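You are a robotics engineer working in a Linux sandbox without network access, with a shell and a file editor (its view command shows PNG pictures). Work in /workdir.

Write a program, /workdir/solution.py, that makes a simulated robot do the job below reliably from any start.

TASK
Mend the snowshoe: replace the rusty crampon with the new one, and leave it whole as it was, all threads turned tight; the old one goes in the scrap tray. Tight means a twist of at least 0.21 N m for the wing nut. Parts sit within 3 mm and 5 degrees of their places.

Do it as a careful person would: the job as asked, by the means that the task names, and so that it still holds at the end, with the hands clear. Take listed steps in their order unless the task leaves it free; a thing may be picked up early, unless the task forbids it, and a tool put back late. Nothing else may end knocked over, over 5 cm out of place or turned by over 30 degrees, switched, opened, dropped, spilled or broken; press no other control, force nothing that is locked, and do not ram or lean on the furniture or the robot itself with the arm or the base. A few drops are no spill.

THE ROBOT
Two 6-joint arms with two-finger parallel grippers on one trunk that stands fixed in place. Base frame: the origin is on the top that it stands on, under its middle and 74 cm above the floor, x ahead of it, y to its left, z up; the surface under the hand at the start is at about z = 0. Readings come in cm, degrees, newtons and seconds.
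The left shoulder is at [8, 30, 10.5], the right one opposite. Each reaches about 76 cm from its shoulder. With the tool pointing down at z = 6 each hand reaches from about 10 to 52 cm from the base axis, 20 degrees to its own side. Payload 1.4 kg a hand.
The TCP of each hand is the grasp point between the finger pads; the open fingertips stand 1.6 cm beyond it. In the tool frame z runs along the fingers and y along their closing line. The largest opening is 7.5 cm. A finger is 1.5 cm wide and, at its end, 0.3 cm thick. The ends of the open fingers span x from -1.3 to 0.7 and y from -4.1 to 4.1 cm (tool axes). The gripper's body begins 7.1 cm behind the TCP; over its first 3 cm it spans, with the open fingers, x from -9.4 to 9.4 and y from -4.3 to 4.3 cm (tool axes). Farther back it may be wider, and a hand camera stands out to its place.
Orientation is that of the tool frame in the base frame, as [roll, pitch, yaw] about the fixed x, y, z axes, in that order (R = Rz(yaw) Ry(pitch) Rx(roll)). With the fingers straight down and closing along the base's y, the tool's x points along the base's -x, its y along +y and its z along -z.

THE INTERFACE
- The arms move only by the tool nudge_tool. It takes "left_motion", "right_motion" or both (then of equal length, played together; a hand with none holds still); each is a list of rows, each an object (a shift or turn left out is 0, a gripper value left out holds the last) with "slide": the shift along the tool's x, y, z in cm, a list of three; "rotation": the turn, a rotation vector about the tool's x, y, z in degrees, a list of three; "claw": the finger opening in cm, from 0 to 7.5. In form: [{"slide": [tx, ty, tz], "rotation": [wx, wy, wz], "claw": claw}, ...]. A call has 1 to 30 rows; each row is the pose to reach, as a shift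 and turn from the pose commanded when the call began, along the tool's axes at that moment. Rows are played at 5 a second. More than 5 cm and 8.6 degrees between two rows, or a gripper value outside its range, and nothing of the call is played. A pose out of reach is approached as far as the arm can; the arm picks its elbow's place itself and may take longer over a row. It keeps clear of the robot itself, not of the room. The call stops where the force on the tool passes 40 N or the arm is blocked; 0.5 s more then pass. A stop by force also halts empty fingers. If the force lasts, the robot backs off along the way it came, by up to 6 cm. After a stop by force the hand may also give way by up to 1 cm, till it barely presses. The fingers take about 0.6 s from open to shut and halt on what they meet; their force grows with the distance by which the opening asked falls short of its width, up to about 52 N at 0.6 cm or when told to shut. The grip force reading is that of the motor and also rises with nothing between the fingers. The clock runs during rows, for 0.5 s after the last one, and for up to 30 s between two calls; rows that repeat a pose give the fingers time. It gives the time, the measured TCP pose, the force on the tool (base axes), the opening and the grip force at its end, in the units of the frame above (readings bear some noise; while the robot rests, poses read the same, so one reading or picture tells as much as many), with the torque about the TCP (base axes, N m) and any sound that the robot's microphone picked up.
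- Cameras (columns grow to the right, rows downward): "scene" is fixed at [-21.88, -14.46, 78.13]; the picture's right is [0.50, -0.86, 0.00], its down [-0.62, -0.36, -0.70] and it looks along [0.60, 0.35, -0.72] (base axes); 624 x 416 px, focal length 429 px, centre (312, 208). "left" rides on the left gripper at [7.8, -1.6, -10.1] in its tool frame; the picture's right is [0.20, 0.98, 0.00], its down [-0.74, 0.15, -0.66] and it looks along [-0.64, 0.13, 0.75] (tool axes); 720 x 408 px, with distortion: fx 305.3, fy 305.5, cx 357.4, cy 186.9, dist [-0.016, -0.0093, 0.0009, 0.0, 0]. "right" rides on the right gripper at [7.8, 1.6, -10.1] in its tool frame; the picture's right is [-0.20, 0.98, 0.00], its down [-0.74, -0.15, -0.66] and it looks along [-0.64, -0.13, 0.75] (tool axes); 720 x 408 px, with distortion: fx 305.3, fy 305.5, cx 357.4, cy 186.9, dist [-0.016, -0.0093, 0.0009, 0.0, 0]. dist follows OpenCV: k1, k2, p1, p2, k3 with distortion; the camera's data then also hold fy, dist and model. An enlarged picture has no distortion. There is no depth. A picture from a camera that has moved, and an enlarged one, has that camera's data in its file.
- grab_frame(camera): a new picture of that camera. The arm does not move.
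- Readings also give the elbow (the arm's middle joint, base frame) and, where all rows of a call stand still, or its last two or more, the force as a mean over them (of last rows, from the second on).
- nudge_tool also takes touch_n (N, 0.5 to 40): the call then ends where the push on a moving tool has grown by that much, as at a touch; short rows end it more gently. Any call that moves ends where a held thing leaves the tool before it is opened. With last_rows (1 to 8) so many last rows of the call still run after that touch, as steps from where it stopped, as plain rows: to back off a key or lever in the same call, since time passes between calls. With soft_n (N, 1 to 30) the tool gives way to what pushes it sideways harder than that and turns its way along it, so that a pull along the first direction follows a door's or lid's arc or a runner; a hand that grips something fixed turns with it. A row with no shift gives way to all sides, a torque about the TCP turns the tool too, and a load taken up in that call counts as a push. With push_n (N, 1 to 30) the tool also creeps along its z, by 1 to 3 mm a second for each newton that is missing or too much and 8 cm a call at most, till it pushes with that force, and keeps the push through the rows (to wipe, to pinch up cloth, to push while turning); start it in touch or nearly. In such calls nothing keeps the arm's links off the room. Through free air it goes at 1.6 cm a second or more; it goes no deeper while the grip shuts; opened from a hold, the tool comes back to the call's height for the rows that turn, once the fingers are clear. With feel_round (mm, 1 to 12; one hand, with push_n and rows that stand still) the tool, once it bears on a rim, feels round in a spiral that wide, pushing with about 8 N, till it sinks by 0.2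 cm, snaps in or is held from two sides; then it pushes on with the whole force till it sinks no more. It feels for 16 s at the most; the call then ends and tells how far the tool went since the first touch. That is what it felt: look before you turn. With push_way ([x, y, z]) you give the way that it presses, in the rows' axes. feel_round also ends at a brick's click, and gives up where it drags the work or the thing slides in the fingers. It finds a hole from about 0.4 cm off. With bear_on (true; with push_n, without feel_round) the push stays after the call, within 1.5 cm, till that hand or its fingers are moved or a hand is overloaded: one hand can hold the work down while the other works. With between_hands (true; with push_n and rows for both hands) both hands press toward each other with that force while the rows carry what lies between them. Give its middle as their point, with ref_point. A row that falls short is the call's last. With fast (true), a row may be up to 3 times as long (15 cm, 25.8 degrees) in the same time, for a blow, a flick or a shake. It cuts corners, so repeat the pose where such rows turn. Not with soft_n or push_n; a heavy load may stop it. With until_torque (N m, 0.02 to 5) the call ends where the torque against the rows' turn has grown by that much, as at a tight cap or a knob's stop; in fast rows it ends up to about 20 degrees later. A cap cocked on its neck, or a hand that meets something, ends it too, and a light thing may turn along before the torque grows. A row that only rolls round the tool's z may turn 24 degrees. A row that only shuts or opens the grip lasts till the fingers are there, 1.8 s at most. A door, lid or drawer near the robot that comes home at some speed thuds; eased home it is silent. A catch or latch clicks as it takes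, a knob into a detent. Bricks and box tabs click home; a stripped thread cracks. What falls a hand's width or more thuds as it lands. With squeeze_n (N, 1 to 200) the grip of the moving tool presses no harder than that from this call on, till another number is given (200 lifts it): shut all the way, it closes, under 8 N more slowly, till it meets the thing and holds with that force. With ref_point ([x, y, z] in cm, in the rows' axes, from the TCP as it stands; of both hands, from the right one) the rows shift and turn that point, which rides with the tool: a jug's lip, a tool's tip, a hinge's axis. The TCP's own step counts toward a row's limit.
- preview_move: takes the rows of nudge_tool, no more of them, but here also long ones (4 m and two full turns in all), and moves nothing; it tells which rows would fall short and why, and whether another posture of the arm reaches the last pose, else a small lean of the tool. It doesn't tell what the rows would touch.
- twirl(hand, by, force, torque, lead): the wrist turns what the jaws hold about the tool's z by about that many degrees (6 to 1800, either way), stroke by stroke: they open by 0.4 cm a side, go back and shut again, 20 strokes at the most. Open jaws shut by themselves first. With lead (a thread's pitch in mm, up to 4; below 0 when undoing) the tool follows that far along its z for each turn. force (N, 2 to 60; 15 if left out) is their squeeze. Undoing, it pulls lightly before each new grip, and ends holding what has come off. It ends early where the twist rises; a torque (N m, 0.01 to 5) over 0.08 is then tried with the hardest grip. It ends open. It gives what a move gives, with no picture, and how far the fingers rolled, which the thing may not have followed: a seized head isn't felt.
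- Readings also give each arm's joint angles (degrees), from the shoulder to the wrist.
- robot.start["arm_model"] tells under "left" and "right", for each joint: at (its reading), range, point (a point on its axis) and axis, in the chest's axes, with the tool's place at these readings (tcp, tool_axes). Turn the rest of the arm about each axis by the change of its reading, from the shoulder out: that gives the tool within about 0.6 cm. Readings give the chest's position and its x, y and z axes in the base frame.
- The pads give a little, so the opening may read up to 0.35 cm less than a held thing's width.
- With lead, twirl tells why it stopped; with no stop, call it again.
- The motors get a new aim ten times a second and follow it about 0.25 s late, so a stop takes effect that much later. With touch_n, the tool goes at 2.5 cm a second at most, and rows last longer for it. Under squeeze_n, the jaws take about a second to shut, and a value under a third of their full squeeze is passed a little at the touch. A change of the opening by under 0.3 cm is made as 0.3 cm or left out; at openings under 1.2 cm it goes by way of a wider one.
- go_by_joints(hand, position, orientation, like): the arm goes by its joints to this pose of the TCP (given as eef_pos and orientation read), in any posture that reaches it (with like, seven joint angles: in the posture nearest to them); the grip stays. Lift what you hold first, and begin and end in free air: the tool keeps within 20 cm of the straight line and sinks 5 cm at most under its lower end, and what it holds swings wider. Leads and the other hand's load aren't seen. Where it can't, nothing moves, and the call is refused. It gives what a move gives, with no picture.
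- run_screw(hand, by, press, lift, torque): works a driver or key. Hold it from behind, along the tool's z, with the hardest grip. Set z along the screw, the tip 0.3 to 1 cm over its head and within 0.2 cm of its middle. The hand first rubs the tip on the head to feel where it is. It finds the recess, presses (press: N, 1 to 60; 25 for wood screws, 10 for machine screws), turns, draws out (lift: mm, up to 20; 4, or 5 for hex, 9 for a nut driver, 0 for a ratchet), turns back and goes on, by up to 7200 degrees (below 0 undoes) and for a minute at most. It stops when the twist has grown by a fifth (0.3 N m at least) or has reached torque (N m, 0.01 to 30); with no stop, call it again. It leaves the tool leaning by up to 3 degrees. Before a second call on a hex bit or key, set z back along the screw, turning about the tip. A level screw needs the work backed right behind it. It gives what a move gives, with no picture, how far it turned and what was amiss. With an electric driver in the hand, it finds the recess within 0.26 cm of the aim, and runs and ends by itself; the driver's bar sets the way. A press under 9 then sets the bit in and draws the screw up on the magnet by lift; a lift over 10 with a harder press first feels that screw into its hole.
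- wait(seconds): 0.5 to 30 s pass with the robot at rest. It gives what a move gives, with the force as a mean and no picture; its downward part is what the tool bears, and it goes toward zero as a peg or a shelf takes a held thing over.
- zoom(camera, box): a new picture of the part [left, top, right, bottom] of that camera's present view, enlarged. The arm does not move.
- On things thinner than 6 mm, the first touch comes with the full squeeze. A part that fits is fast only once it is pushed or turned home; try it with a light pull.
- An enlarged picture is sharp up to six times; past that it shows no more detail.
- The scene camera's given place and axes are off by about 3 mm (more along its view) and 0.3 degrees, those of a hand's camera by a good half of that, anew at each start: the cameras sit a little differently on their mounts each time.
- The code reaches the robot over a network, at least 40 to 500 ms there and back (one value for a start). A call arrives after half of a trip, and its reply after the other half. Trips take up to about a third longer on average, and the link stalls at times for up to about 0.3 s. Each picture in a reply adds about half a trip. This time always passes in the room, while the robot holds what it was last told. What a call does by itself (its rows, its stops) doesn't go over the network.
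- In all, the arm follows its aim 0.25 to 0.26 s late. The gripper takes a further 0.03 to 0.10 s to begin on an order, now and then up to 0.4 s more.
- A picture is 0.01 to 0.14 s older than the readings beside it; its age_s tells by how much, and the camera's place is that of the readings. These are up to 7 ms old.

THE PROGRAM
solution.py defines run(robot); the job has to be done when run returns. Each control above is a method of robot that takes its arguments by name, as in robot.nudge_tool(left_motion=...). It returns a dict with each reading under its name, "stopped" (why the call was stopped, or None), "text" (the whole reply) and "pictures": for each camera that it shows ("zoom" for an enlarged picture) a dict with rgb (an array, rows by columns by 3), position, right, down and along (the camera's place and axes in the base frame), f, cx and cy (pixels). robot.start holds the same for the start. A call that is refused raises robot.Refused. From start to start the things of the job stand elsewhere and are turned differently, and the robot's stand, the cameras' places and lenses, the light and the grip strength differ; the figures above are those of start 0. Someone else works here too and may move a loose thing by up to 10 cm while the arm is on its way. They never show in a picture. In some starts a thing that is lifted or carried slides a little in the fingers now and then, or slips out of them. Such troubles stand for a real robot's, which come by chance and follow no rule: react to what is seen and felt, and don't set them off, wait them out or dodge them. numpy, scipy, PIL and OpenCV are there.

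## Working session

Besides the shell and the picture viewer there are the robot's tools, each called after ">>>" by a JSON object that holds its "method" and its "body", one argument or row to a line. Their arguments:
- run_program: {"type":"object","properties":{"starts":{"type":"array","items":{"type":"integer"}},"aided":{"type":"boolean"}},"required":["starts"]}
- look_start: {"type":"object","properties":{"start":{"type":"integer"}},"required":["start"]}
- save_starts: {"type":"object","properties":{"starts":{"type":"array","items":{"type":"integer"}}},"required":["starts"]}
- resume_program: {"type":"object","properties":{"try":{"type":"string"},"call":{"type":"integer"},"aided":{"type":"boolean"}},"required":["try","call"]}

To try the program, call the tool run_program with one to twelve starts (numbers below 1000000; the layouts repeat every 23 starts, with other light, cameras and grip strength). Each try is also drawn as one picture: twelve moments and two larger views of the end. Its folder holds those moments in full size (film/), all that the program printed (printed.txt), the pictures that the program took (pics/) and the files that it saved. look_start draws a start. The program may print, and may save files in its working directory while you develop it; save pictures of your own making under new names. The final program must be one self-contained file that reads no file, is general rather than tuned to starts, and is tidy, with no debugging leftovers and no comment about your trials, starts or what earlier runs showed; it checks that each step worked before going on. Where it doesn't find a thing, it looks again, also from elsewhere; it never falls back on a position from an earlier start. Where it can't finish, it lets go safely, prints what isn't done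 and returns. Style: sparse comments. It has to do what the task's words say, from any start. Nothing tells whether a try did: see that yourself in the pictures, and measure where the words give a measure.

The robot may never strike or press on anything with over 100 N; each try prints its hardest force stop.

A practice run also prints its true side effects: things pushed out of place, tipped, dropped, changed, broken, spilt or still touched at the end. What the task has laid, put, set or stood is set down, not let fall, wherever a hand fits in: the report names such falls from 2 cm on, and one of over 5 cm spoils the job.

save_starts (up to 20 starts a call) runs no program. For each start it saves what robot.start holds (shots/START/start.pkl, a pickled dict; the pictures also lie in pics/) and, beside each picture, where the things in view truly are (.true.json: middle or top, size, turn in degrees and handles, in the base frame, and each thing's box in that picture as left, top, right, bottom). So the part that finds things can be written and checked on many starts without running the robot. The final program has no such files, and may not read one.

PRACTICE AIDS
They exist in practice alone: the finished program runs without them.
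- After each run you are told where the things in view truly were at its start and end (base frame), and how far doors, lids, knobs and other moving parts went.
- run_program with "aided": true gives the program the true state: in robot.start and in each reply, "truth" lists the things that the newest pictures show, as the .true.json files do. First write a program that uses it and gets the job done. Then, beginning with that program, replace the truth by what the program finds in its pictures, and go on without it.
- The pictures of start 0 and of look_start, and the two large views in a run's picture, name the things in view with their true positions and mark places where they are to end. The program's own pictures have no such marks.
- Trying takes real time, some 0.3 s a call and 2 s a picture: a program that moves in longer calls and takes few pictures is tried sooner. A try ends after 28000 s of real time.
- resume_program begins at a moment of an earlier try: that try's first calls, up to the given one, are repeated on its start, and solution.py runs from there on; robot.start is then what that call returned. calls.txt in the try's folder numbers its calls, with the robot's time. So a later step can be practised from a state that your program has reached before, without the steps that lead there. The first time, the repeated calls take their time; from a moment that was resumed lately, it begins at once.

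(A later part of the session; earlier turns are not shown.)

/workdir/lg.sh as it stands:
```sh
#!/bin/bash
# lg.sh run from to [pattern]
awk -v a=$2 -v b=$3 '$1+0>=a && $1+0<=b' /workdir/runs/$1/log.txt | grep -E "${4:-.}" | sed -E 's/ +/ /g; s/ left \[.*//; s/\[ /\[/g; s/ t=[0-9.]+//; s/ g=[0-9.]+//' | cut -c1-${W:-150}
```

View /workdir/v/a.png

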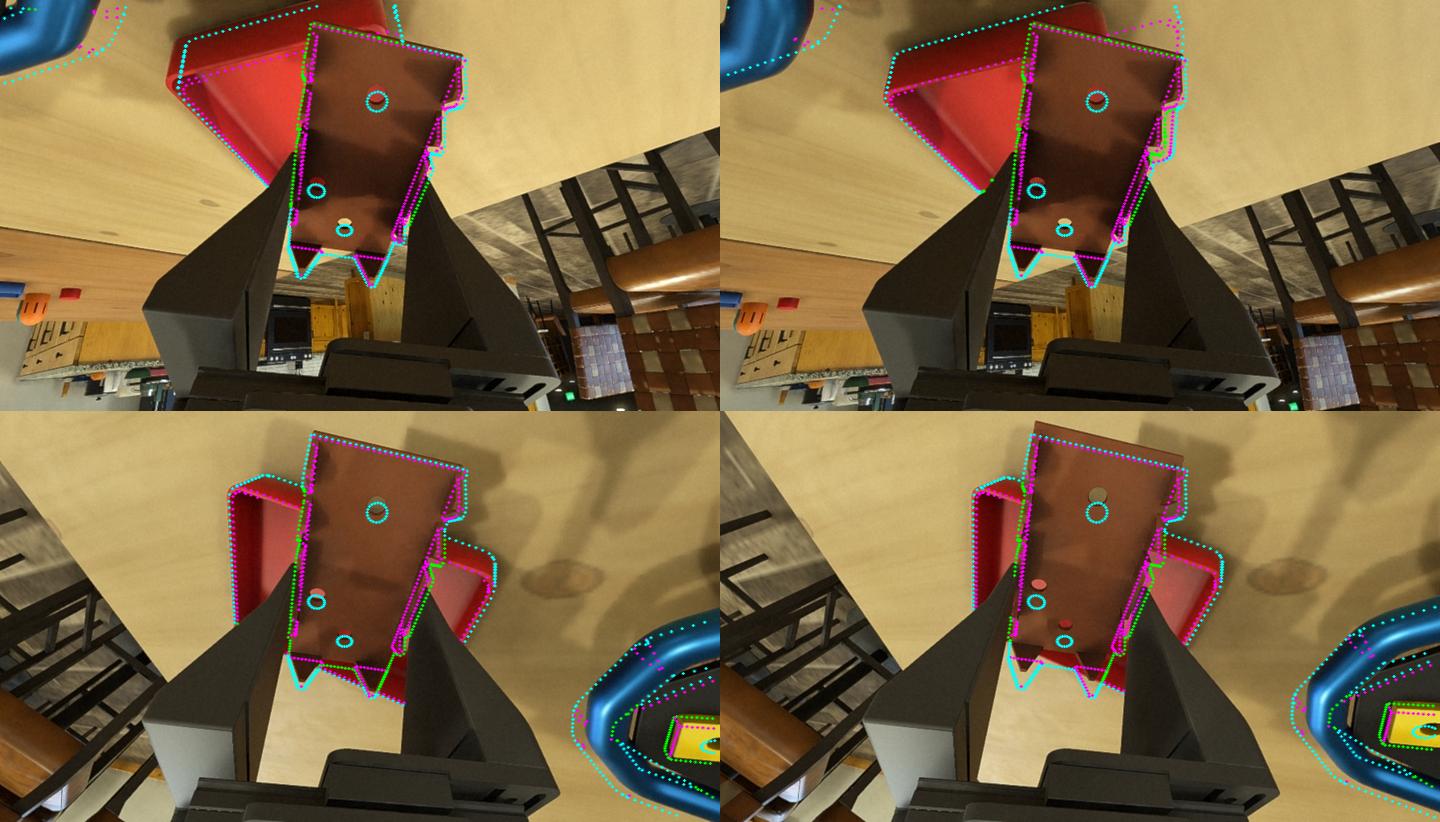

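```bash
cd /workdir && cat slides.py; python3 slides.py 023 021 2>&1 | head -80
```

```text
import sys,re,numpy as np,glob
for run in sorted(sum([glob.glob(f'/workdir/runs/{r}*') for r in sys.argv[1:]],[])):
    try: L=open(run+'/log.txt').read().split('\n')
    except: continue
    last=None; part=''; since=[]
    for l in L:
        m=re.match(r'\s*(\d+)\s+shut (.*)',l)
        if m: last=np.zeros(6); part=m.group(2); since=[]
        m=re.match(r'\s*(\d+)\s+(lift|travel|line_up|set_down|twist)',l)
        if m: since.append(m.group(2))
        m=re.match(r'\s*(\d+)\s+in hand ([\d.]+) \[([^\]]*)\]',l)
        if m and last is not None:
            d=np.array(m.group(3).split(),float)
            if float(m.group(2))<0.5: print(run[-12:],m.group(1),part,'UNSEEN',m.group(2),since); continue
            if (np.linalg.norm((d-last)[:3])>0.3 or abs(d-last)[4]>4) and since: print(run[-12:],m.group(1),part,m.group(2),(d-last).round(2).tolist(),since)
            last=d; since=[]
021_start243 241 rusty crampon 0.81 [0.14, 0.0, 0.31, 0.42, 1.78, 0.04] ['lift', 'travel']
021_start249 255 rusty crampon 0.89 [0.14, -0.01, 1.05, -0.49, 1.73, -0.03] ['lift', 'travel']
021_start249 287 new crampon UNSEEN 0.23 ['lift', 'travel', 'lift', 'lift', 'travel', 'line_up']
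021_start249 291 new crampon UNSEEN 0.24 ['lift', 'travel', 'lift', 'lift', 'travel', 'line_up']
021_start249 295 new crampon UNSEEN 0.23 ['lift', 'travel', 'lift', 'lift', 'travel', 'line_up']
021_start249 299 new crampon UNSEEN 0.22 ['lift', 'travel', 'lift', 'lift', 'travel', 'line_up']
021_start249 301 new crampon UNSEEN 0.21 ['lift', 'travel', 'lift', 'lift', 'travel', 'line_up']
023_start257 287 new crampon 0.87 [0.23, 0.0, 0.67, -0.54, -1.22, 0.1] ['lift', 'travel', 'travel', 'line_up']
023_start272 198 wing nut 0.92 [0.12, -0.01, 0.36, -0.48, -0.1, -0.17] ['twist']
023_start272 208 wing nut 0.89 [0.06, 0.01, 0.32, 0.24, -0.79, -0.2] ['twist']
```

```bash
cd /workdir && W=230 ./lg.sh 023_start255 241 283 | grep -v -E ' (lift|travel)' | head -100; grep -n -B6 -A6 'blocked' runs/023_start265/log.txt | sed -E 's/ +/ /g' | cut -c1-250 | head -30
```

```text
 241 learn 0.92 [-0.03 -0.05 -0.01 -0.27 -0.55 -0.12]
 241 in hand 0.93 [-0.08 0.02 -0.11 0.19 0.08 0.02] -> [-0.06 -0.02 5.05 -0.21 0.05 -0.02]
 241 scrap rusty crampon
 241 see_tray
 241 route 22 2.2
 242 . l 21 at [-35.74 -1.6 3.33] 161 lag [-0.15 -0.03 0.09 0.34 0.2 -0.19] F=[-1.7, -0.7, -0.7] T=[-0.03, 0.03, -0.09] gap=5.37 roll=34.2 
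 243 spots [([32.0, 50.3, 102.0], 0.42)]
 243 lying 0.37 [32.26 50.19 0.14 0.05 -0.15 93.21]
 243 !! see_on_table Lost('the scrap tray is not where it was')
 243 !! see_tray Lost('the scrap tray is not where it was')
 243 !! scrap Lost('the scrap tray is not where it was')
 243 !! remove_crampon Lost('the scrap tray is not where it was')
 244 . l 3 at [-35.73 -1.57 5.76] 161 lag [-0.12 -0.04 -0.15 0.27 0.34 -0.09] F=[-3.9, -1.9, -2.8] T=[0.02, -0.04, 0.01] gap=5.37 roll=34.2 
 244 locate scrap tray
 245 spots [([33.0, 48.5, 66.0], 0.47), ([3.0, 4.5, 48.0], 0.41)]
 246 lying 0.87 [34.21 50.74 -0.23 -0.54 0.71 70.62]
 246 found scrap tray [33.94 50.35 0. 0. 0. 70.62]
 246 remove_crampon
 246 scrap rusty crampon
 246 see_tray
 246 route 3 2.2
 247 . l 2 at [-35.83 -1.55 3.42] 161 lag [-0.03 0.03 0.18 0.38 0.29 0.23] F=[0.8, -0.8, -0.1] T=[-0.03, 0.05, 0.01] gap=5.37 roll=34.1 
 248 spots [([35.4, 51.4, 66.0], 0.41)]
 248 lying 0.87 [34.92 51.5 -0.32 0.13 0.05 70.27]
 248 learn 0.87 [-0.02 0.02 0.32 -0.08 -0.11 0. ]
 248 on table scrap tray [34.93 51.5 0. 0. 0. 70.27]
 248 see_tray
 248 route 2 2.3
 249 . l 1 at [-36.75 -0.85 3.02] 161 lag [-0.26 -0.22 -0.23 -0.02 0.75 0.18] F=[-1.3, -0.8, -1.2] T=[-0.04, 0.06, 0.0] gap=5.37 roll=33.3 
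 250 spots [([35.4, 51.0, 60.0], 0.4)]
 250 lying 0.82 [34.78 51.29 0.18 -0.3 0.4 70.27]
 250 learn 0.82 [-0.03 -0.08 -0.24 0.44 -0.15 0. ]
 250 on table scrap tray [34.79 51.31 0. 0. 0. 70.27]
 251 in hand 0.9 [-0.09 0.02 -0.09 0.04 -0.18 0.02] -> [-36.87 -0.85 1.18 0.22 1.17 160.96]
 251 route 5 2.4
 252 . l 4 at [-43.28 1.36 0.13] 161 lag [-0.23 -0.11 -0.14 0.15 0.76 0.38] F=[-5.9, -6.3, -4.0] T=[0.01, 0.04, 0.06] gap=5.37 roll=27.8 
 252 set_down rusty crampon 0.4
 253 . l 21 at [-43.38 1.22 -2.58] 161 lag [-0.33 -0.01 -0.36 -0.24 0.98 -0.02] F=[-1.8, -2.6, -2.5] T=[0.0, 0.06, 0.0] gap=5.37 roll=27.1 
 254 . l 20 at [-43.51 1.69 -2.15] 161 lag [0.14 0.12 0.08 0.27 -0.27 0.08] F=[0.2, -0.2, -1.2] T=[0.03, 0.05, -0.01] gap=5.37 roll=27.4 
 255 . l 17 at [-43.45 1.58 -5.59] 161 lag [0.03 0.05 0.44 0.36 -0.31 -0.12] F=[0.8, 0.4, 0.3] T=[-0.07, 0.13, 0.03] gap=5.37 roll=27.2 
 255 release rusty crampon
 256 . l 1 at [-43.46 1.58 -5.59] 161 lag [-0.01 0.01 0. -0.03 -0.09 0.1 ] F=[0.4, -0.1, 0.6] T=[-0.02, 0.06, 0.0] gap=6.36 roll=27.2 
 257 . l 5 at [-43.26 1.45 -1.37] 161 lag [-0.13 -0.19 -0.79 -0.71 0.68 0.1 ] F=[0.1, 0.2, -1.6] T=[0.06, 0.03, 0.04] gap=6.36 roll=27.3 
 257 see_tray
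 257 route 5 1.9
 258 . l 4 at [-36.92 -0.66 2.98] 161 lag [0.06 0.15 -0.28 -0.04 0.07 0.08] F=[-1.9, -0.2, -2.0] T=[0.03, -0.09, -0.06] gap=6.36 roll=32.8 
 259 spots [([34.8, 51.3, 72.0], 0.68)]
 259 lying 0.9 [34.98 51.35 -0.02 0.02 0.39 70.15]
 259 learn 0.9 [-0.06 -0.04 -0.02 0.19 -0.31 -0. ]
 259 on table scrap tray [34.99 51.37 0. 0. 0. 70.15]
 259 rest
 259 route 7 3.7
 260 . l 6 at [-39.11 -9.85 7.02] 76 lag [0.33 0.1 -0.17 -0.06 -0. 0.18] F=[4.2, 1.9, 1.5] T=[0.03, -0.03, 0.05] gap=6.36 roll=-55.3 
 260 mount new crampon 0
 260 fetch new crampon
 260 take_from_table new crampon right
 260 route 15 3.4
 261 . r 14 at [27.35 8.53 1.07] 89 lag [-0.4 -0.1 0.11 0.2 0.09 0.22] F=[-4.0, -1.3, -1.7] T=[0.03, 0.02, 0.06] gap=6.49 roll=17.4 
 262 spots [([42.5, -17.0, 9.0], 0.84)]
 262 lying 0.98 [42.37 -17.12 0.37 3.75 1.11 -177.05]
 262 learn 0.98 [0.36 0.12 -0.29 -0.78 2.4 -0. ]
 262 on table new crampon [41.08 -17.52 0. -0. -0. -177. ]
 263 . r 21 at [25.32 8.5 -2.59] 94 lag [0.03 -0.04 -0.05 -0.05 0.03 0.05] F=[-0.6, 0.6, -0.4] T=[0.04, 0.0, 0.02] gap=6.49 roll=15.8 
 264 lying 0.92 [41.24 -17.55 0.05 0.55 -0.19 -177.08]
 264 learn 0.92 [0.03 -0.01 -0.05 0.12 0.36 -0. ]
 264 on table new crampon [41.25 -17.46 0. -0. -0. -177.18]
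 265 . r 20 at [25.18 8.64 -3.87] 93 lag [-0.01 0.04 -0.03 -0.02 -0.09 0.03] F=[0.7, 0.5, -0.7] T=[0.02, -0.07, -0.04] gap=6.49 roll=16.1 
 266 lying 0.88 [41.24 -17.44 -0.01 0.31 0.01 -177.11]
 266 learn 0.88 [0.01 0. 0.01 -0.01 0.2 0. ]
 266 on table new crampon [41.18 -17.45 0. -0. -0. -177.09]
 267 . r 15 at [25.27 8.51 -5.99] 93 lag [-0.07 -0.06 0.05 0.17 -0.08 -0.1 ] F=[-1.9, -0.8, -0.7] T=[-0.02, -0.03, -0.02] gap=6.49 roll=16.0 
 267 shut new crampon right
 268 . r 1 at [25.25 8.5 -5.99] 93 lag [-0.08 -0.04 0.05 0.07 -0.08 -0.12] F=[-2.0, -0.8, 0.3] T=[0.01, -0.05, -0.02] gap=5.37 roll=16.1 
 269 in hand 0.93 [-0.06 0. 0.12 -0.02 11.87 0.01] -> [25.24 8.59 -7.86 0.08 0.24 -86.7 ]
 270 . r 3 at [25.39 8.16 -4.03] 93 lag [-0.41 -0.18 -1.02 -0.49 1.5 -0.04] F=[2.2, 1.4, -3.3] T=[0.04, -0.05, 0.0] gap=5.37 roll=16.0 
 270 thread_on new crampon
 270 route 22 1.2
 271 . r 21 at [0.42 0.12 7.33] 180 lag [0.11 -0.35 -0.02 -0.4 0.32 -0.72] F=[-6.2, -7.8, -6.5] T=[0.06, -0.05, -0.01] gap=5.37 roll=-33.3 
 272 !! not registered
 272 !! thread_on Lost('the snowshoe is not where it was')
 272 !! mount Lost('the snowshoe is not where it was')
 272 locate snowshoe
 273 spots [([33.0, 8.0, -90.0], 0.36), ([33.5, 18.0, 87.0], 0.3)]
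 274 spots [([33.5, 14.5, 90.0], 0.25), ([41.0, 14.5, 138.0], 0.23)]
 274 route 30 2.7
 275 . l 29 at [-2.73 -21.48 13.37] 15 lag [0.2 0.1 0.17 -0.12 -0.09 -0.06] F=[1.5, -1.7, 2.7] T=[0.08, 0.01, -0.05] gap=6.36 roll=-3.5 
 276 spots [([33.0, 8.0, -90.0], 0.32), ([33.5, 18.5, 87.0], 0.3)]
 277 spots [([33.5, 6.5, -90.0], 0.45), ([34.0, 14.0, 90.0], 0.34)]
 278 lying 0.82 [33.29 7.52 7.72 -0.4 -0.78 -90.59]
 278 found snowshoe [33.29 7.52 7.8 -0. -0. -90.59]
 278 overlook
 278 route 23 -0.9
 278 !! overlook Unfinished('the left arm has no clear way')
 278 !! locate Unfinished('the left arm has no clear way')
 278 locate snowshoe
 279 spots [([33.0, 8.0, -90.0], 0.32), ([33.0, 20.0, 90.0], 0.29)]
 280 spots [([33.5, 6.5, -90.0], 0.45), ([34.0, 14.0, 90.0], 0.34)]
 281 lying 0.83 [33.29 7.52 7.74 -0.43 -0.79 -90.59]
 281 found snowshoe [33.29 7.52 7.8 -0. -0. -90.59]
 281 overlook
474- 266 lying 0.87 [60.87 35.64 -1.27 0.1 2.86 39.77]
475- 266 learn 0.87 [-0.46 -0.15 1.04 0.86 -2.67 -0. ] left [0. 0. 0.]
476- 266 on table scrap tray [60.93 36.07 0. 0. 0. 39.8 ]
477- 266 rest
478- 266 travel
479- 266 route 20 1.0
480: 267 . l 19 at [-22.9 -30.25 5.87] 121 lag [0. 0. 0. 0. 0. 0.] t=516.6 F=[-2.2, -1.4, -2.4] T=[0.0, 0.0, 0.0] gap=6.34 g=0.1 roll=-48.9 stopped in row 19 (left hand): the arm was blocked; the commanded pose is now the measured one 
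481: 267 !! travel Unfinished('the left arm was stopped on its way: stopped in row 19 (left hand): the arm was blocked; the commanded pose is now the measured one')
482: 267 !! rest Unfinished('the left arm was stopped on its way: stopped in row 19 (left hand): the arm was blocked; the commanded pose is now the measured one')
483: 267 !! remove_crampon Unfinished('the left arm was stopped on its way: stopped in row 19 (left hand): the arm was blocked; the commanded pose is now the measured one')
484- 267 lift 0.13
485- 268 . l 1 at [-23.04 -30.22 5.94] 121 lag [ 0.12 0.07 -0.07 0.24 -0.27 -0.03] t=517.6 F=[-2.7, -1.0, -3.6] T=[0.01, -0.03, 0.01] gap=6.34 g=0.0 roll=-48.9 
486- 268 lift right -1.12
487- 268 remove_crampon
488- 268 rest
489- 268 travel
```

```bash
cd /workdir; for p in "253 234 242" "261 255 260" "266 288 291" "257 278 288" "272 243 276"; do set -- $p; echo == $1; awk -v a=$2 -v b=$3 '$1+0>=a && $1+0<=b' runs/023_start$1/log.txt | grep -E ' \. [lr] |in hand' | sed -E 's/ +/ /g; s/lag \[[^]]*\]//; s/F=.*gap/gap/' | cut -c1-130; done; grep -n '!!' runs/023_start275/log.txt; cat src/b_body.py src/c_parts.py
```

```text
== 253
 234 . l 1 at [ 0.04 -0.06 1.71] 0  t=362.9 gap=5.35 g=52.4 roll=-86.4 
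 235 in hand 0.98 [-0.06 -0. -0.05 0.02 0.23 0.09] -> [ 0.01 -0.07 0. -0.1 0.23 0.18]
 236 . l 11 at [ 0.02 -0.18 3.67] 0  t=365.9 gap=5.35 g=52.3 roll=-86.6 
 237 . l 3 at [-0.11 -0.15 6.43] 0  t=367.0 gap=5.35 g=51.3 roll=-86.8 
 238 in hand 0.92 [-0.06 -0. -0.04 -0.11 0.15 0.13] -> [ 0.09 -0.15 4.67 -1.06 -0.05 -0.12]
 239 . l 17 at [ 17.22 -15.44 -1.94] -64  t=382.4 gap=5.35 g=52.3 roll=-96.2 
 240 in hand 0.97 [-0.07 0. -0.01 -0.01 0.19 0.15] -> [ 17.25 -15.51 -3.69 -0.16 -0.14 -64.19]
 241 . l 20 at [ 17.15 -15.56 -2.76] -64  t=387.1 gap=5.35 g=51.8 roll=-96.6 
 242 . l 16 at [ 17.34 -15.36 -3.66] -65  t=388.3 gap=0.0 g=23.8 roll=-97.7 stopped in row 4 (left hand): the held thing left the 
== 261
 255 . l 1 at [-0.04 -0.04 1.7 ] 0  t=476.3 gap=5.34 g=50.1 roll=-89.2 
 256 in hand 0.95 [-0.1 0.01 -0.08 0.14 0.06 0.19] -> [-0. -0.02 0.02 -0.14 0.22 0.12]
 257 . l 11 at [-0.1 -0.11 3.85] 0  t=480.0 gap=5.34 g=49.9 roll=-89.5 
 258 . l 3 at [-0.06 -0.09 6.17] 0  t=481.4 gap=5.34 g=49.5 roll=-89.5 
 259 in hand 0.9 [-0.09 0.01 -0.07 -0.03 -0.36 0.28] -> [ 0.1 -0.1 4.47 -0.54 -0.31 -0.29]
 260 . l 20 at [-6.14 1.96 13.96] 35  t=485.5 gap=0.0 g=37.6 roll=-66.9 stopped in row 5 (left hand): the held thing left the tool
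== 266
 288 . l 1 at [25.01 2.43 -6.02] 27  t=534.1 gap=5.37 g=49.8 roll=-34.5 
 289 in hand 0.93 [ 0.01 0.03 0.09 0.4 -0.07 -0.06] -> [ 25.01 2.45 -7.87 0.85 -0.49 -153.12]
 290 . l 3 at [24.85 2.27 -3.82] 27  t=535.8 gap=5.37 g=49.7 roll=-34.6 
 291 . l 23 at [12.77 6.51 17.92] 89  t=538.7 gap=0.0 g=38.4 roll=-0.2 stopped in row 8 (left hand): the held thing left the tool;
== 257
 278 in hand 0.98 [-0.02 0.01 0.27 0.5 11.77 -0.22] -> [26. -5.92 -7.66 -0.31 -0.11 32.87]
 279 . l 3 at [25.99 -5.92 -2.79] 33  t=472.9 gap=5.34 g=58.6 roll=5.8 
 281 . l 31 at [-0.05 -0.07 8.06] 0  t=482.8 gap=5.3 g=56.8 roll=-52.4 
 283 . l 2 at [-0.1 -0.08 6.44] 0  t=483.9 gap=5.3 g=56.4 roll=-52.6 
 284 . l 20 at [-0.37 -0.29 4.66] 0  t=488.5 gap=5.3 g=56.4 roll=-52.6 
 285 . l 20 at [ 0.05 -0.02 4.27] -1  t=493.1 gap=5.3 g=56.5 roll=-53.1 
 286 . l 20 at [-0.03 -0. 4.23] 0  t=497.7 gap=5.3 g=56.9 roll=-52.5 
 287 in hand 0.87 [ 0.21 0.01 0.94 -0.04 10.55 -0.12] -> [-0.03 0.09 1.49 0.42 -1.14 0.24]
 288 . l 20 at [0.11 0.06 4.93] 0  t=502.8 gap=5.3 g=56.7 roll=-52.5 
== 272
 243 . l 1 at [0.04 0.01 1.77] 0  t=381.6 gap=5.36 g=54.2 roll=-99.2 
 244 in hand 0.95 [-0.02 0. -0. 0.3 0.39 -0.22] -> [ 0.03 -0.03 0.01 -0.22 0.16 0.19]
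 245 . l 11 at [ 0.07 -0.3 3.95] 0  t=384.6 gap=5.36 g=54.1 roll=-99.2 
 246 . l 3 at [ 0.07 -0.3 6.33] 0  t=385.9 gap=5.36 g=54.0 roll=-99.3 
 247 in hand 0.93 [-0.02 -0. 0.01 0.08 0.3 -0.16] -> [ 0.14 -0.3 4.51 -1.17 -0.18 0.04]
 248 . l 18 at [-35.97 -1.82 2.94] 123  t=392.4 gap=5.36 g=53.1 roll=-24.5 
 250 . l 4 at [-36.08 -1.86 6.1 ] 123  t=394.1 gap=5.36 g=52.9 roll=-24.5 
 253 . l 2 at [-36.16 -1.9 2.02] 123  t=397.8 gap=5.36 g=53.1 roll=-24.6 
 255 . l 15 at [-35.43 8.23 1.58] -120  t=404.8 gap=5.36 g=52.9 roll=93.3 
 257 . l 20 at [-35.5 -1.29 3.21] 124  t=413.9 gap=5.32 g=51.5 roll=-23.2 
 259 . l 3 at [-35.74 -1.4 5.88] 124  t=415.4 gap=5.32 g=51.7 roll=-23.3 
 262 . l 2 at [-36.08 -1.87 2.48] 124  t=418.9 gap=5.32 g=51.9 roll=-24.3 
 264 . l 4 at [-36.06 -1.82 6.44] 123  t=420.6 gap=5.32 g=51.3 roll=-24.3 
 267 . l 3 at [-36.03 -1.91 1.86] 124  t=424.4 gap=5.32 g=51.8 roll=-24.3 
 269 . l 5 at [-36.1 -1.88 7.25] 123  t=426.3 gap=5.32 g=51.8 roll=-24.3 
 272 . l 14 at [-35.95 -2.11 3.21] 123  t=432.4 gap=5.32 g=51.4 roll=-24.6 
 274 . l 23 at [-35.44 8.61 3.13] -120  t=441.4 gap=5.32 g=50.6 roll=93.1 
 276 . l 14 at [-26.31 -6.73 20.62] -178  t=448.1 gap=0.0 g=40.1 roll=24.3 stopped in row 9 (left hand): the held thing left the t
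416: 242    !! not registered
496: 274     !! see_on_table Lost('the new crampon is not where it was')
497: 274    !! take_from_table Lost('the new crampon is not where it was')
498: 274   !! fetch Lost('the new crampon is not where it was')
499: 274  !! mount Lost('the new crampon is not where it was')
566: 307    !! not registered
570: 310    !! not registered
575: 313   !! not registered


# ---------------------------------------------------------------- shapes

# Typical looks as (log red/green, log green/blue, weighted log brightness); ANY and CHROME have none.
ANY, CHROME, BLUE, BLACK, GREY, RUST, YELLOW, ORANGE, RED, WOOD, HOLE = range(11)
LOOKS = np.array([[0, 0, 0], [0, 0, 0], [-0.8, -0.3, -0.2], [0.03, 0.08, -0.35], [0.03, 0.08, 0.0],
                  [0.55, 0.35, -0.25], [0.15, 1.4, 0.1], [0.7, 0.9, 0.0], [1.2, 0.2, -0.1],
                  [0.22, 0.5, 0.15], [0.1, 0.2, -0.5]])


class Body:
    """Convex solids, and points sampled along their edges."""

    def __init__(self, spacing):
        self.spacing = spacing
        self.solids = []
        self.samples = np.zeros((0, 15))

    def _sample(self, a, b, normal_a, normal_b, sharp, inner=-1):
        length = norm(b - a)
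        count = max(1, round(length / self.spacing))
        rows = [[*(a + (b - a) * (k + 0.5) / count), *(b - a) / length, *normal_a, *normal_b,
                 sharp, inner, length / count / self.spacing] for k in range(count)]
        self.samples = np.vstack([self.samples, rows])

    def solid(self, points, colour, edges=True):
        points = np.array(points, float)
        hull = ConvexHull(points)
        centre = points.mean(0)
        planes = np.unique(hull.equations.round(6), axis=0)
        self.solids.append((planes, centre, np.linalg.norm(points - centre, axis=1).max(), colour))
        normals = hull.equations[:, :3]
        for i, corners in enumerate(hull.simplices if edges else []):
            for k, j in enumerate(hull.neighbors[i]):
                bend = normals[i] @ normals[j]
                if j > i and bend < 0.9999:
                    self._sample(*points[np.delete(corners, k)], normals[i], normals[j], bend < 0.85)

    def box(self, xs, ys, zs, colour, edges=True):
        self.solid([(x, y, z) for x in xs for y in ys for z in zs], colour, edges)

    def rod(self, stations, colour, sides=16, edges=True):
        """A solid of revolution through (centre, radius) stations."""
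        axis = unit(np.subtract(stations[-1][0], stations[0][0]).astype(float))
        u = unit(np.cross(axis, (0, 1, 0) if abs(axis[1]) < 0.9 else (1, 0, 0)))
        angles = np.arange(sides) * 2 * np.pi / sides
        circle = np.outer(np.cos(angles), u) + np.outer(np.sin(angles), np.cross(axis, u))
        self.solid(np.vstack([np.add(c, r * circle) for c, r in stations]), colour, edges)

    def seam(self, points, inner=-1):
        """A line on a face that looks up."""
        points = np.array(points, float)
            self._sample(a, b, (0, 0, 1), (0, 0, 1), True, inner)

    def ring(self, x, y, z, radius):
        angles = np.linspace(0, 2 * np.pi, 21)
        self.seam(np.c_[x + radius * np.cos(angles), y + radius * np.sin(angles), np.full(21, z)], ANY)


def clearance(balls, things):
    """The least room between any of the balls (x, y, z, radius) and the things, for each set of balls."""
    room = np.full(balls.shape[:-1], np.inf)
    for body, frame in things:
        local = apply(inv(frame), balls[..., :3])
        for planes, *_ in body.solids:
            room = np.minimum(room, (local @ planes[:, :3].T + planes[:, 3]).max(-1) - balls[..., 3])
    return room.min(-1)


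def cast(origin, rays, things):
    """Depth, colour and normal of the first solid along each ray."""
    depth = np.full(len(rays), np.inf)
    colours = np.full(len(rays), ANY)
    normals = np.zeros((len(rays), 3))
    for body, frame in things:
        start, ways = apply(inv(frame), origin), rays @ frame[:3, :3]
        for planes, centre, radius, colour in body.solids:
            along = ways @ (centre - start)
            near = np.flatnonzero(norm(centre - start) ** 2 - along ** 2 < radius ** 2)
            if not len(near):
                continue
            slope = ways[near] @ planes[:, :3].T
            t = -(planes[:, :3] @ start + planes[:, 3] + 0.002) / np.where(slope == 0, 1e-12, slope)
            entries = np.where(slope < 0, t, -np.inf)
            entry, leave = entries.max(1), np.where(slope >= 0, t, np.inf).min(1)
            hit = (entry < leave) & (entry > 0) & (entry < depth[near])
            depth[near[hit]], colours[near[hit]] = entry[hit], colour
            normals[near[hit]] = planes[entries[hit].argmax(1), :3] @ frame[:3, :3].T
    return depth, colours, normals


PLATE_Z, DECK_Z, TRAY_FLOOR = 7.8, -0.68, 0.4
STUDS = (-3.4, 3.4)
STUD_TOP = 2.0
CRAMPON_THICK, BAR_THICK = 0.3, 0.5
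KEY = (1.2, -1.7)
FRAME_HALF = [(-26.8, 0.7, -0.81), (-25.07, 3.96, -0.81), (-19.27, 6.6, -0.81), (7.5, 6.6, -0.81),
              (12.5, 5.53, -2.0), (15.8, 2.47, -3.8)]
FRAME_LOOP = np.array(FRAME_HALF + [(x, -y, z) for x, y, z in FRAME_HALF[::-1]])


def make_shoe():
    """The snowshoe about the middle of its binding plate's face, with x toward the nose."""
    body = Body(0.3)
    body.solid([(x * (5.69 - dx), y * (3.39 - dy), z) for x in (-1, 1) for y in (-1, 1)
                for dx, dy, z in ((0.11, 0.11, 0), (0, 0.11, -0.11), (0.11, 0, -0.11), (0, 0.11, -0.39),
                                  (0.11, 0, -0.39), (0.11, 0.11, -0.5))], BLACK)
    body.rod([((*KEY, 0), 0.3), ((*KEY, 0.4), 0.3), ((*KEY, 0.65), 0.18)], ORANGE)
    for a, b in zip(FRAME_LOOP, np.roll(FRAME_LOOP, 1, 0)):
        body.rod([(a, 0.75), (b, 0.75)], BLUE)
    deck = [(-6.45, 6.6), (-19.27, 6.6), (-26.4, 0.3)]
    body.solid([(x, s * y, z) for x, y in deck for s in (-1, 1) for z in (DECK_Z - 0.2, DECK_Z)], BLACK)
    body.solid([(x, s * y, z + dz) for x, y, z in FRAME_HALF[3:] for s in (-1, 1) for dz in (-0.1, 0.1)], BLACK, False)
    body.box((-1.61, 1.61), (-6.6, 6.6), (-0.92, -0.62), BLACK)
    for s in (-1, 1):
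        for x in (-8.05, -14.15):
            body.rod([((x - 1.15, s * 6.6, -0.81), 0.85), ((x + 1.15, s * 6.6, -0.81), 0.85)], BLACK, edges=False)
            body.ring(x + 0.1, s * 4.85, DECK_Z + 0.08, 0.34)
        for xs in ((-9.3, -12.9), (-15.4, -19.0)):
            body.seam([(x, s * 5.85, DECK_Z + 0.01) for x in xs])
        body.solid([(x, s * y + dy, z) for x, y in ((-12.1, 1.95), (-18.0, 2.9)) for dy in (-0.12, 0.12)
                    for z in (DECK_Z, DECK_Z + 1.0)], BLACK, False)
    return body


def make_stud():
    body = Body(0.08)
    body.rod([((0, 0, 0), 0.3), ((0, 0, STUD_TOP - 0.15), 0.3), ((0, 0, STUD_TOP), 0.2)], CHROME)
    return body


def make_crampon(colour):
    body = Body(0.2)
    body.box((-5.4, 5.4), (-2.7, 2.7), (0, CRAMPON_THICK), colour)
    for s in (-1, 1):
        ys = (s * 2.7, s * 2.45)
        body.box((-1.6, 1.6), ys, (CRAMPON_THICK, 1.29), colour)
        for x in (-4.4, -2.5, 2.5):
            body.solid([(x + k * half, y, z) for k in (-1, 1) for y in ys
                        for half, z in ((0.79, CRAMPON_THICK), (0.15, 1.49))], colour)
        body.solid([(x, s * 1.8 + k * half, z) for k in (-1, 1) for x in (5.15, 5.4)
                    for half, z in ((0.9, CRAMPON_THICK), (0.15, 2.09))], colour)
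    for x, y in ((STUDS[0], 0), (STUDS[1], 0), KEY):
        body.ring(x, y, CRAMPON_THICK, 0.375)
    return body


def make_bar():
    body = Body(0.15)
    body.box((-4.6, 4.6), (-1.05, 1.05), (0, BAR_THICK), YELLOW)
    body.solid([(x * (0.79 - dx), y * (0.79 - dy), z) for x in (-1, 1) for y in (-1, 1)
                for dx, dy, z in ((0.06, 0.06, 2.25), (0, 0.06, 2.19), (0.06, 0, 2.19), (0, 0.06, 0.4), (0.06, 0, 0.4))],
               YELLOW)
    for x in STUDS:
        body.ring(x, 0, BAR_THICK, 0.375)
    return body


def make_nut():
    body = Body(0.1)
    body.rod([((0, 0, 0), 0.863), ((0, 0, 1.3), 0.863)], CHROME, 24)
    body.ring(0, 0, 1.3, 0.33)
    wing = ((0.53, 1.3), (0.9, 2.48), (1.495, 2.48), (1.495, 1.1), (0.81, 0.56), (0.53, 0.56))
    for s in (-1, 1):
        body.solid([(s * x, y, z) for y in (-0.195, 0.195) for x, z in wing], CHROME)
    return body


def make_tray():
    body = Body(0.4)
    arc = np.radians([0, 30, 60, 90])
    outer, inner = (np.vstack([((7.03, 5.03) + radius * np.c_[np.cos(arc), np.sin(arc)])[::x * y] * (x, y)
                               for x, y in ((1, 1), (-1, 1), (-1, -1), (1, -1))]) for radius in (0.9, 0.65))
    body.solid([(*point, z) for point in outer for z in (0.15, TRAY_FLOOR)], RED, False)
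    for k in range(len(outer)):
        body.solid([(*point, z) for point in (outer[k - 1], outer[k], inner[k - 1], inner[k]) for z in (0.15, 3.17)], RED)
    return body


def make_leaflet():
    body = Body(1.0)
    body.solid([(x, y, z) for x in (-21, 21) for y, z in ((-9.65, 0), (3.8, 26.5), (9.65, 0))], GREY)
    return body


def make_block(xs, ys, zs):
    body = Body(1.0)
    body.box(xs, ys, zs, ANY, False)
    return body


def make_mast():
    body = Body(1.0)
    body.rod([((0, 0, 0), 5.0), ((0, 0, 6), 5.0), ((0, 0, 10), 3.3)], ANY, edges=False)
    body.rod([((0, 0, 9), 2.0), ((-13, 0, 62), 3.2)], ANY, edges=False)
    return body


def make_base():
    """The room that an arm's foot and shoulder claim, about its first axis."""
    body = make_block((-4, 2.3), (-10.2, 10.2), (0, 7.5))
    body.rod([((0.5, 0, 0), 5.0), ((0.5, 0, 15), 5.0)], ANY, edges=False)
    return body


def make_hand():
    """The gripper's body and the camera, as seen from afar."""
    body = make_block((-9.4, 0.7), (-5.5, 5.5), (-14, -5.9))
    body.box((0, 10), (-3, 3), (-14, -9), ANY, False)
    return body


def make_finger(side):
    body = Body(0.15)
    tip = [(x, y, 1.43) for x in (0.63, -0.52) for y in (0, 0.25)]
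    knee = [(x, y, -1.14) for x in (0.61, -2.85) for y in (0.08, 0.73)]
    root = [(0.6, 0.355, -5.4), (-6.4, 0.355, -5.4), (0.54, 2.56, -5.4), (-6.4, 1.28, -5.4)]
    body.solid(np.multiply(tip + knee, (1, side, 1)), BLACK)
    body.solid(np.multiply(knee + root, (1, side, 1)), BLACK)
    body.box((-9.4, 0.7), (side * -4.0, side * 2.6), (-9.0, -5.9), BLACK, False)
    return body


SHOE, STUD, BAR, NUT = make_shoe(), make_stud(), make_bar(), make_nut()
OLD, NEW, TRAY, LEAFLET = make_crampon(RUST), make_crampon(GREY), make_tray(), make_leaflet()
CRADLE = make_block((-28, 8), (-9.7, 9.7), (-PLATE_Z, 0))
MAST, BASE, HAND = make_mast(), make_base(), make_hand()
FINGERS = {side: make_finger(side) for side in (-1, 1)}


def fingers(gap, tool=np.eye(4)):
    return [(body, tool @ pose((0, side * gap / 2, 0))) for side, body in FINGERS.items()]
```

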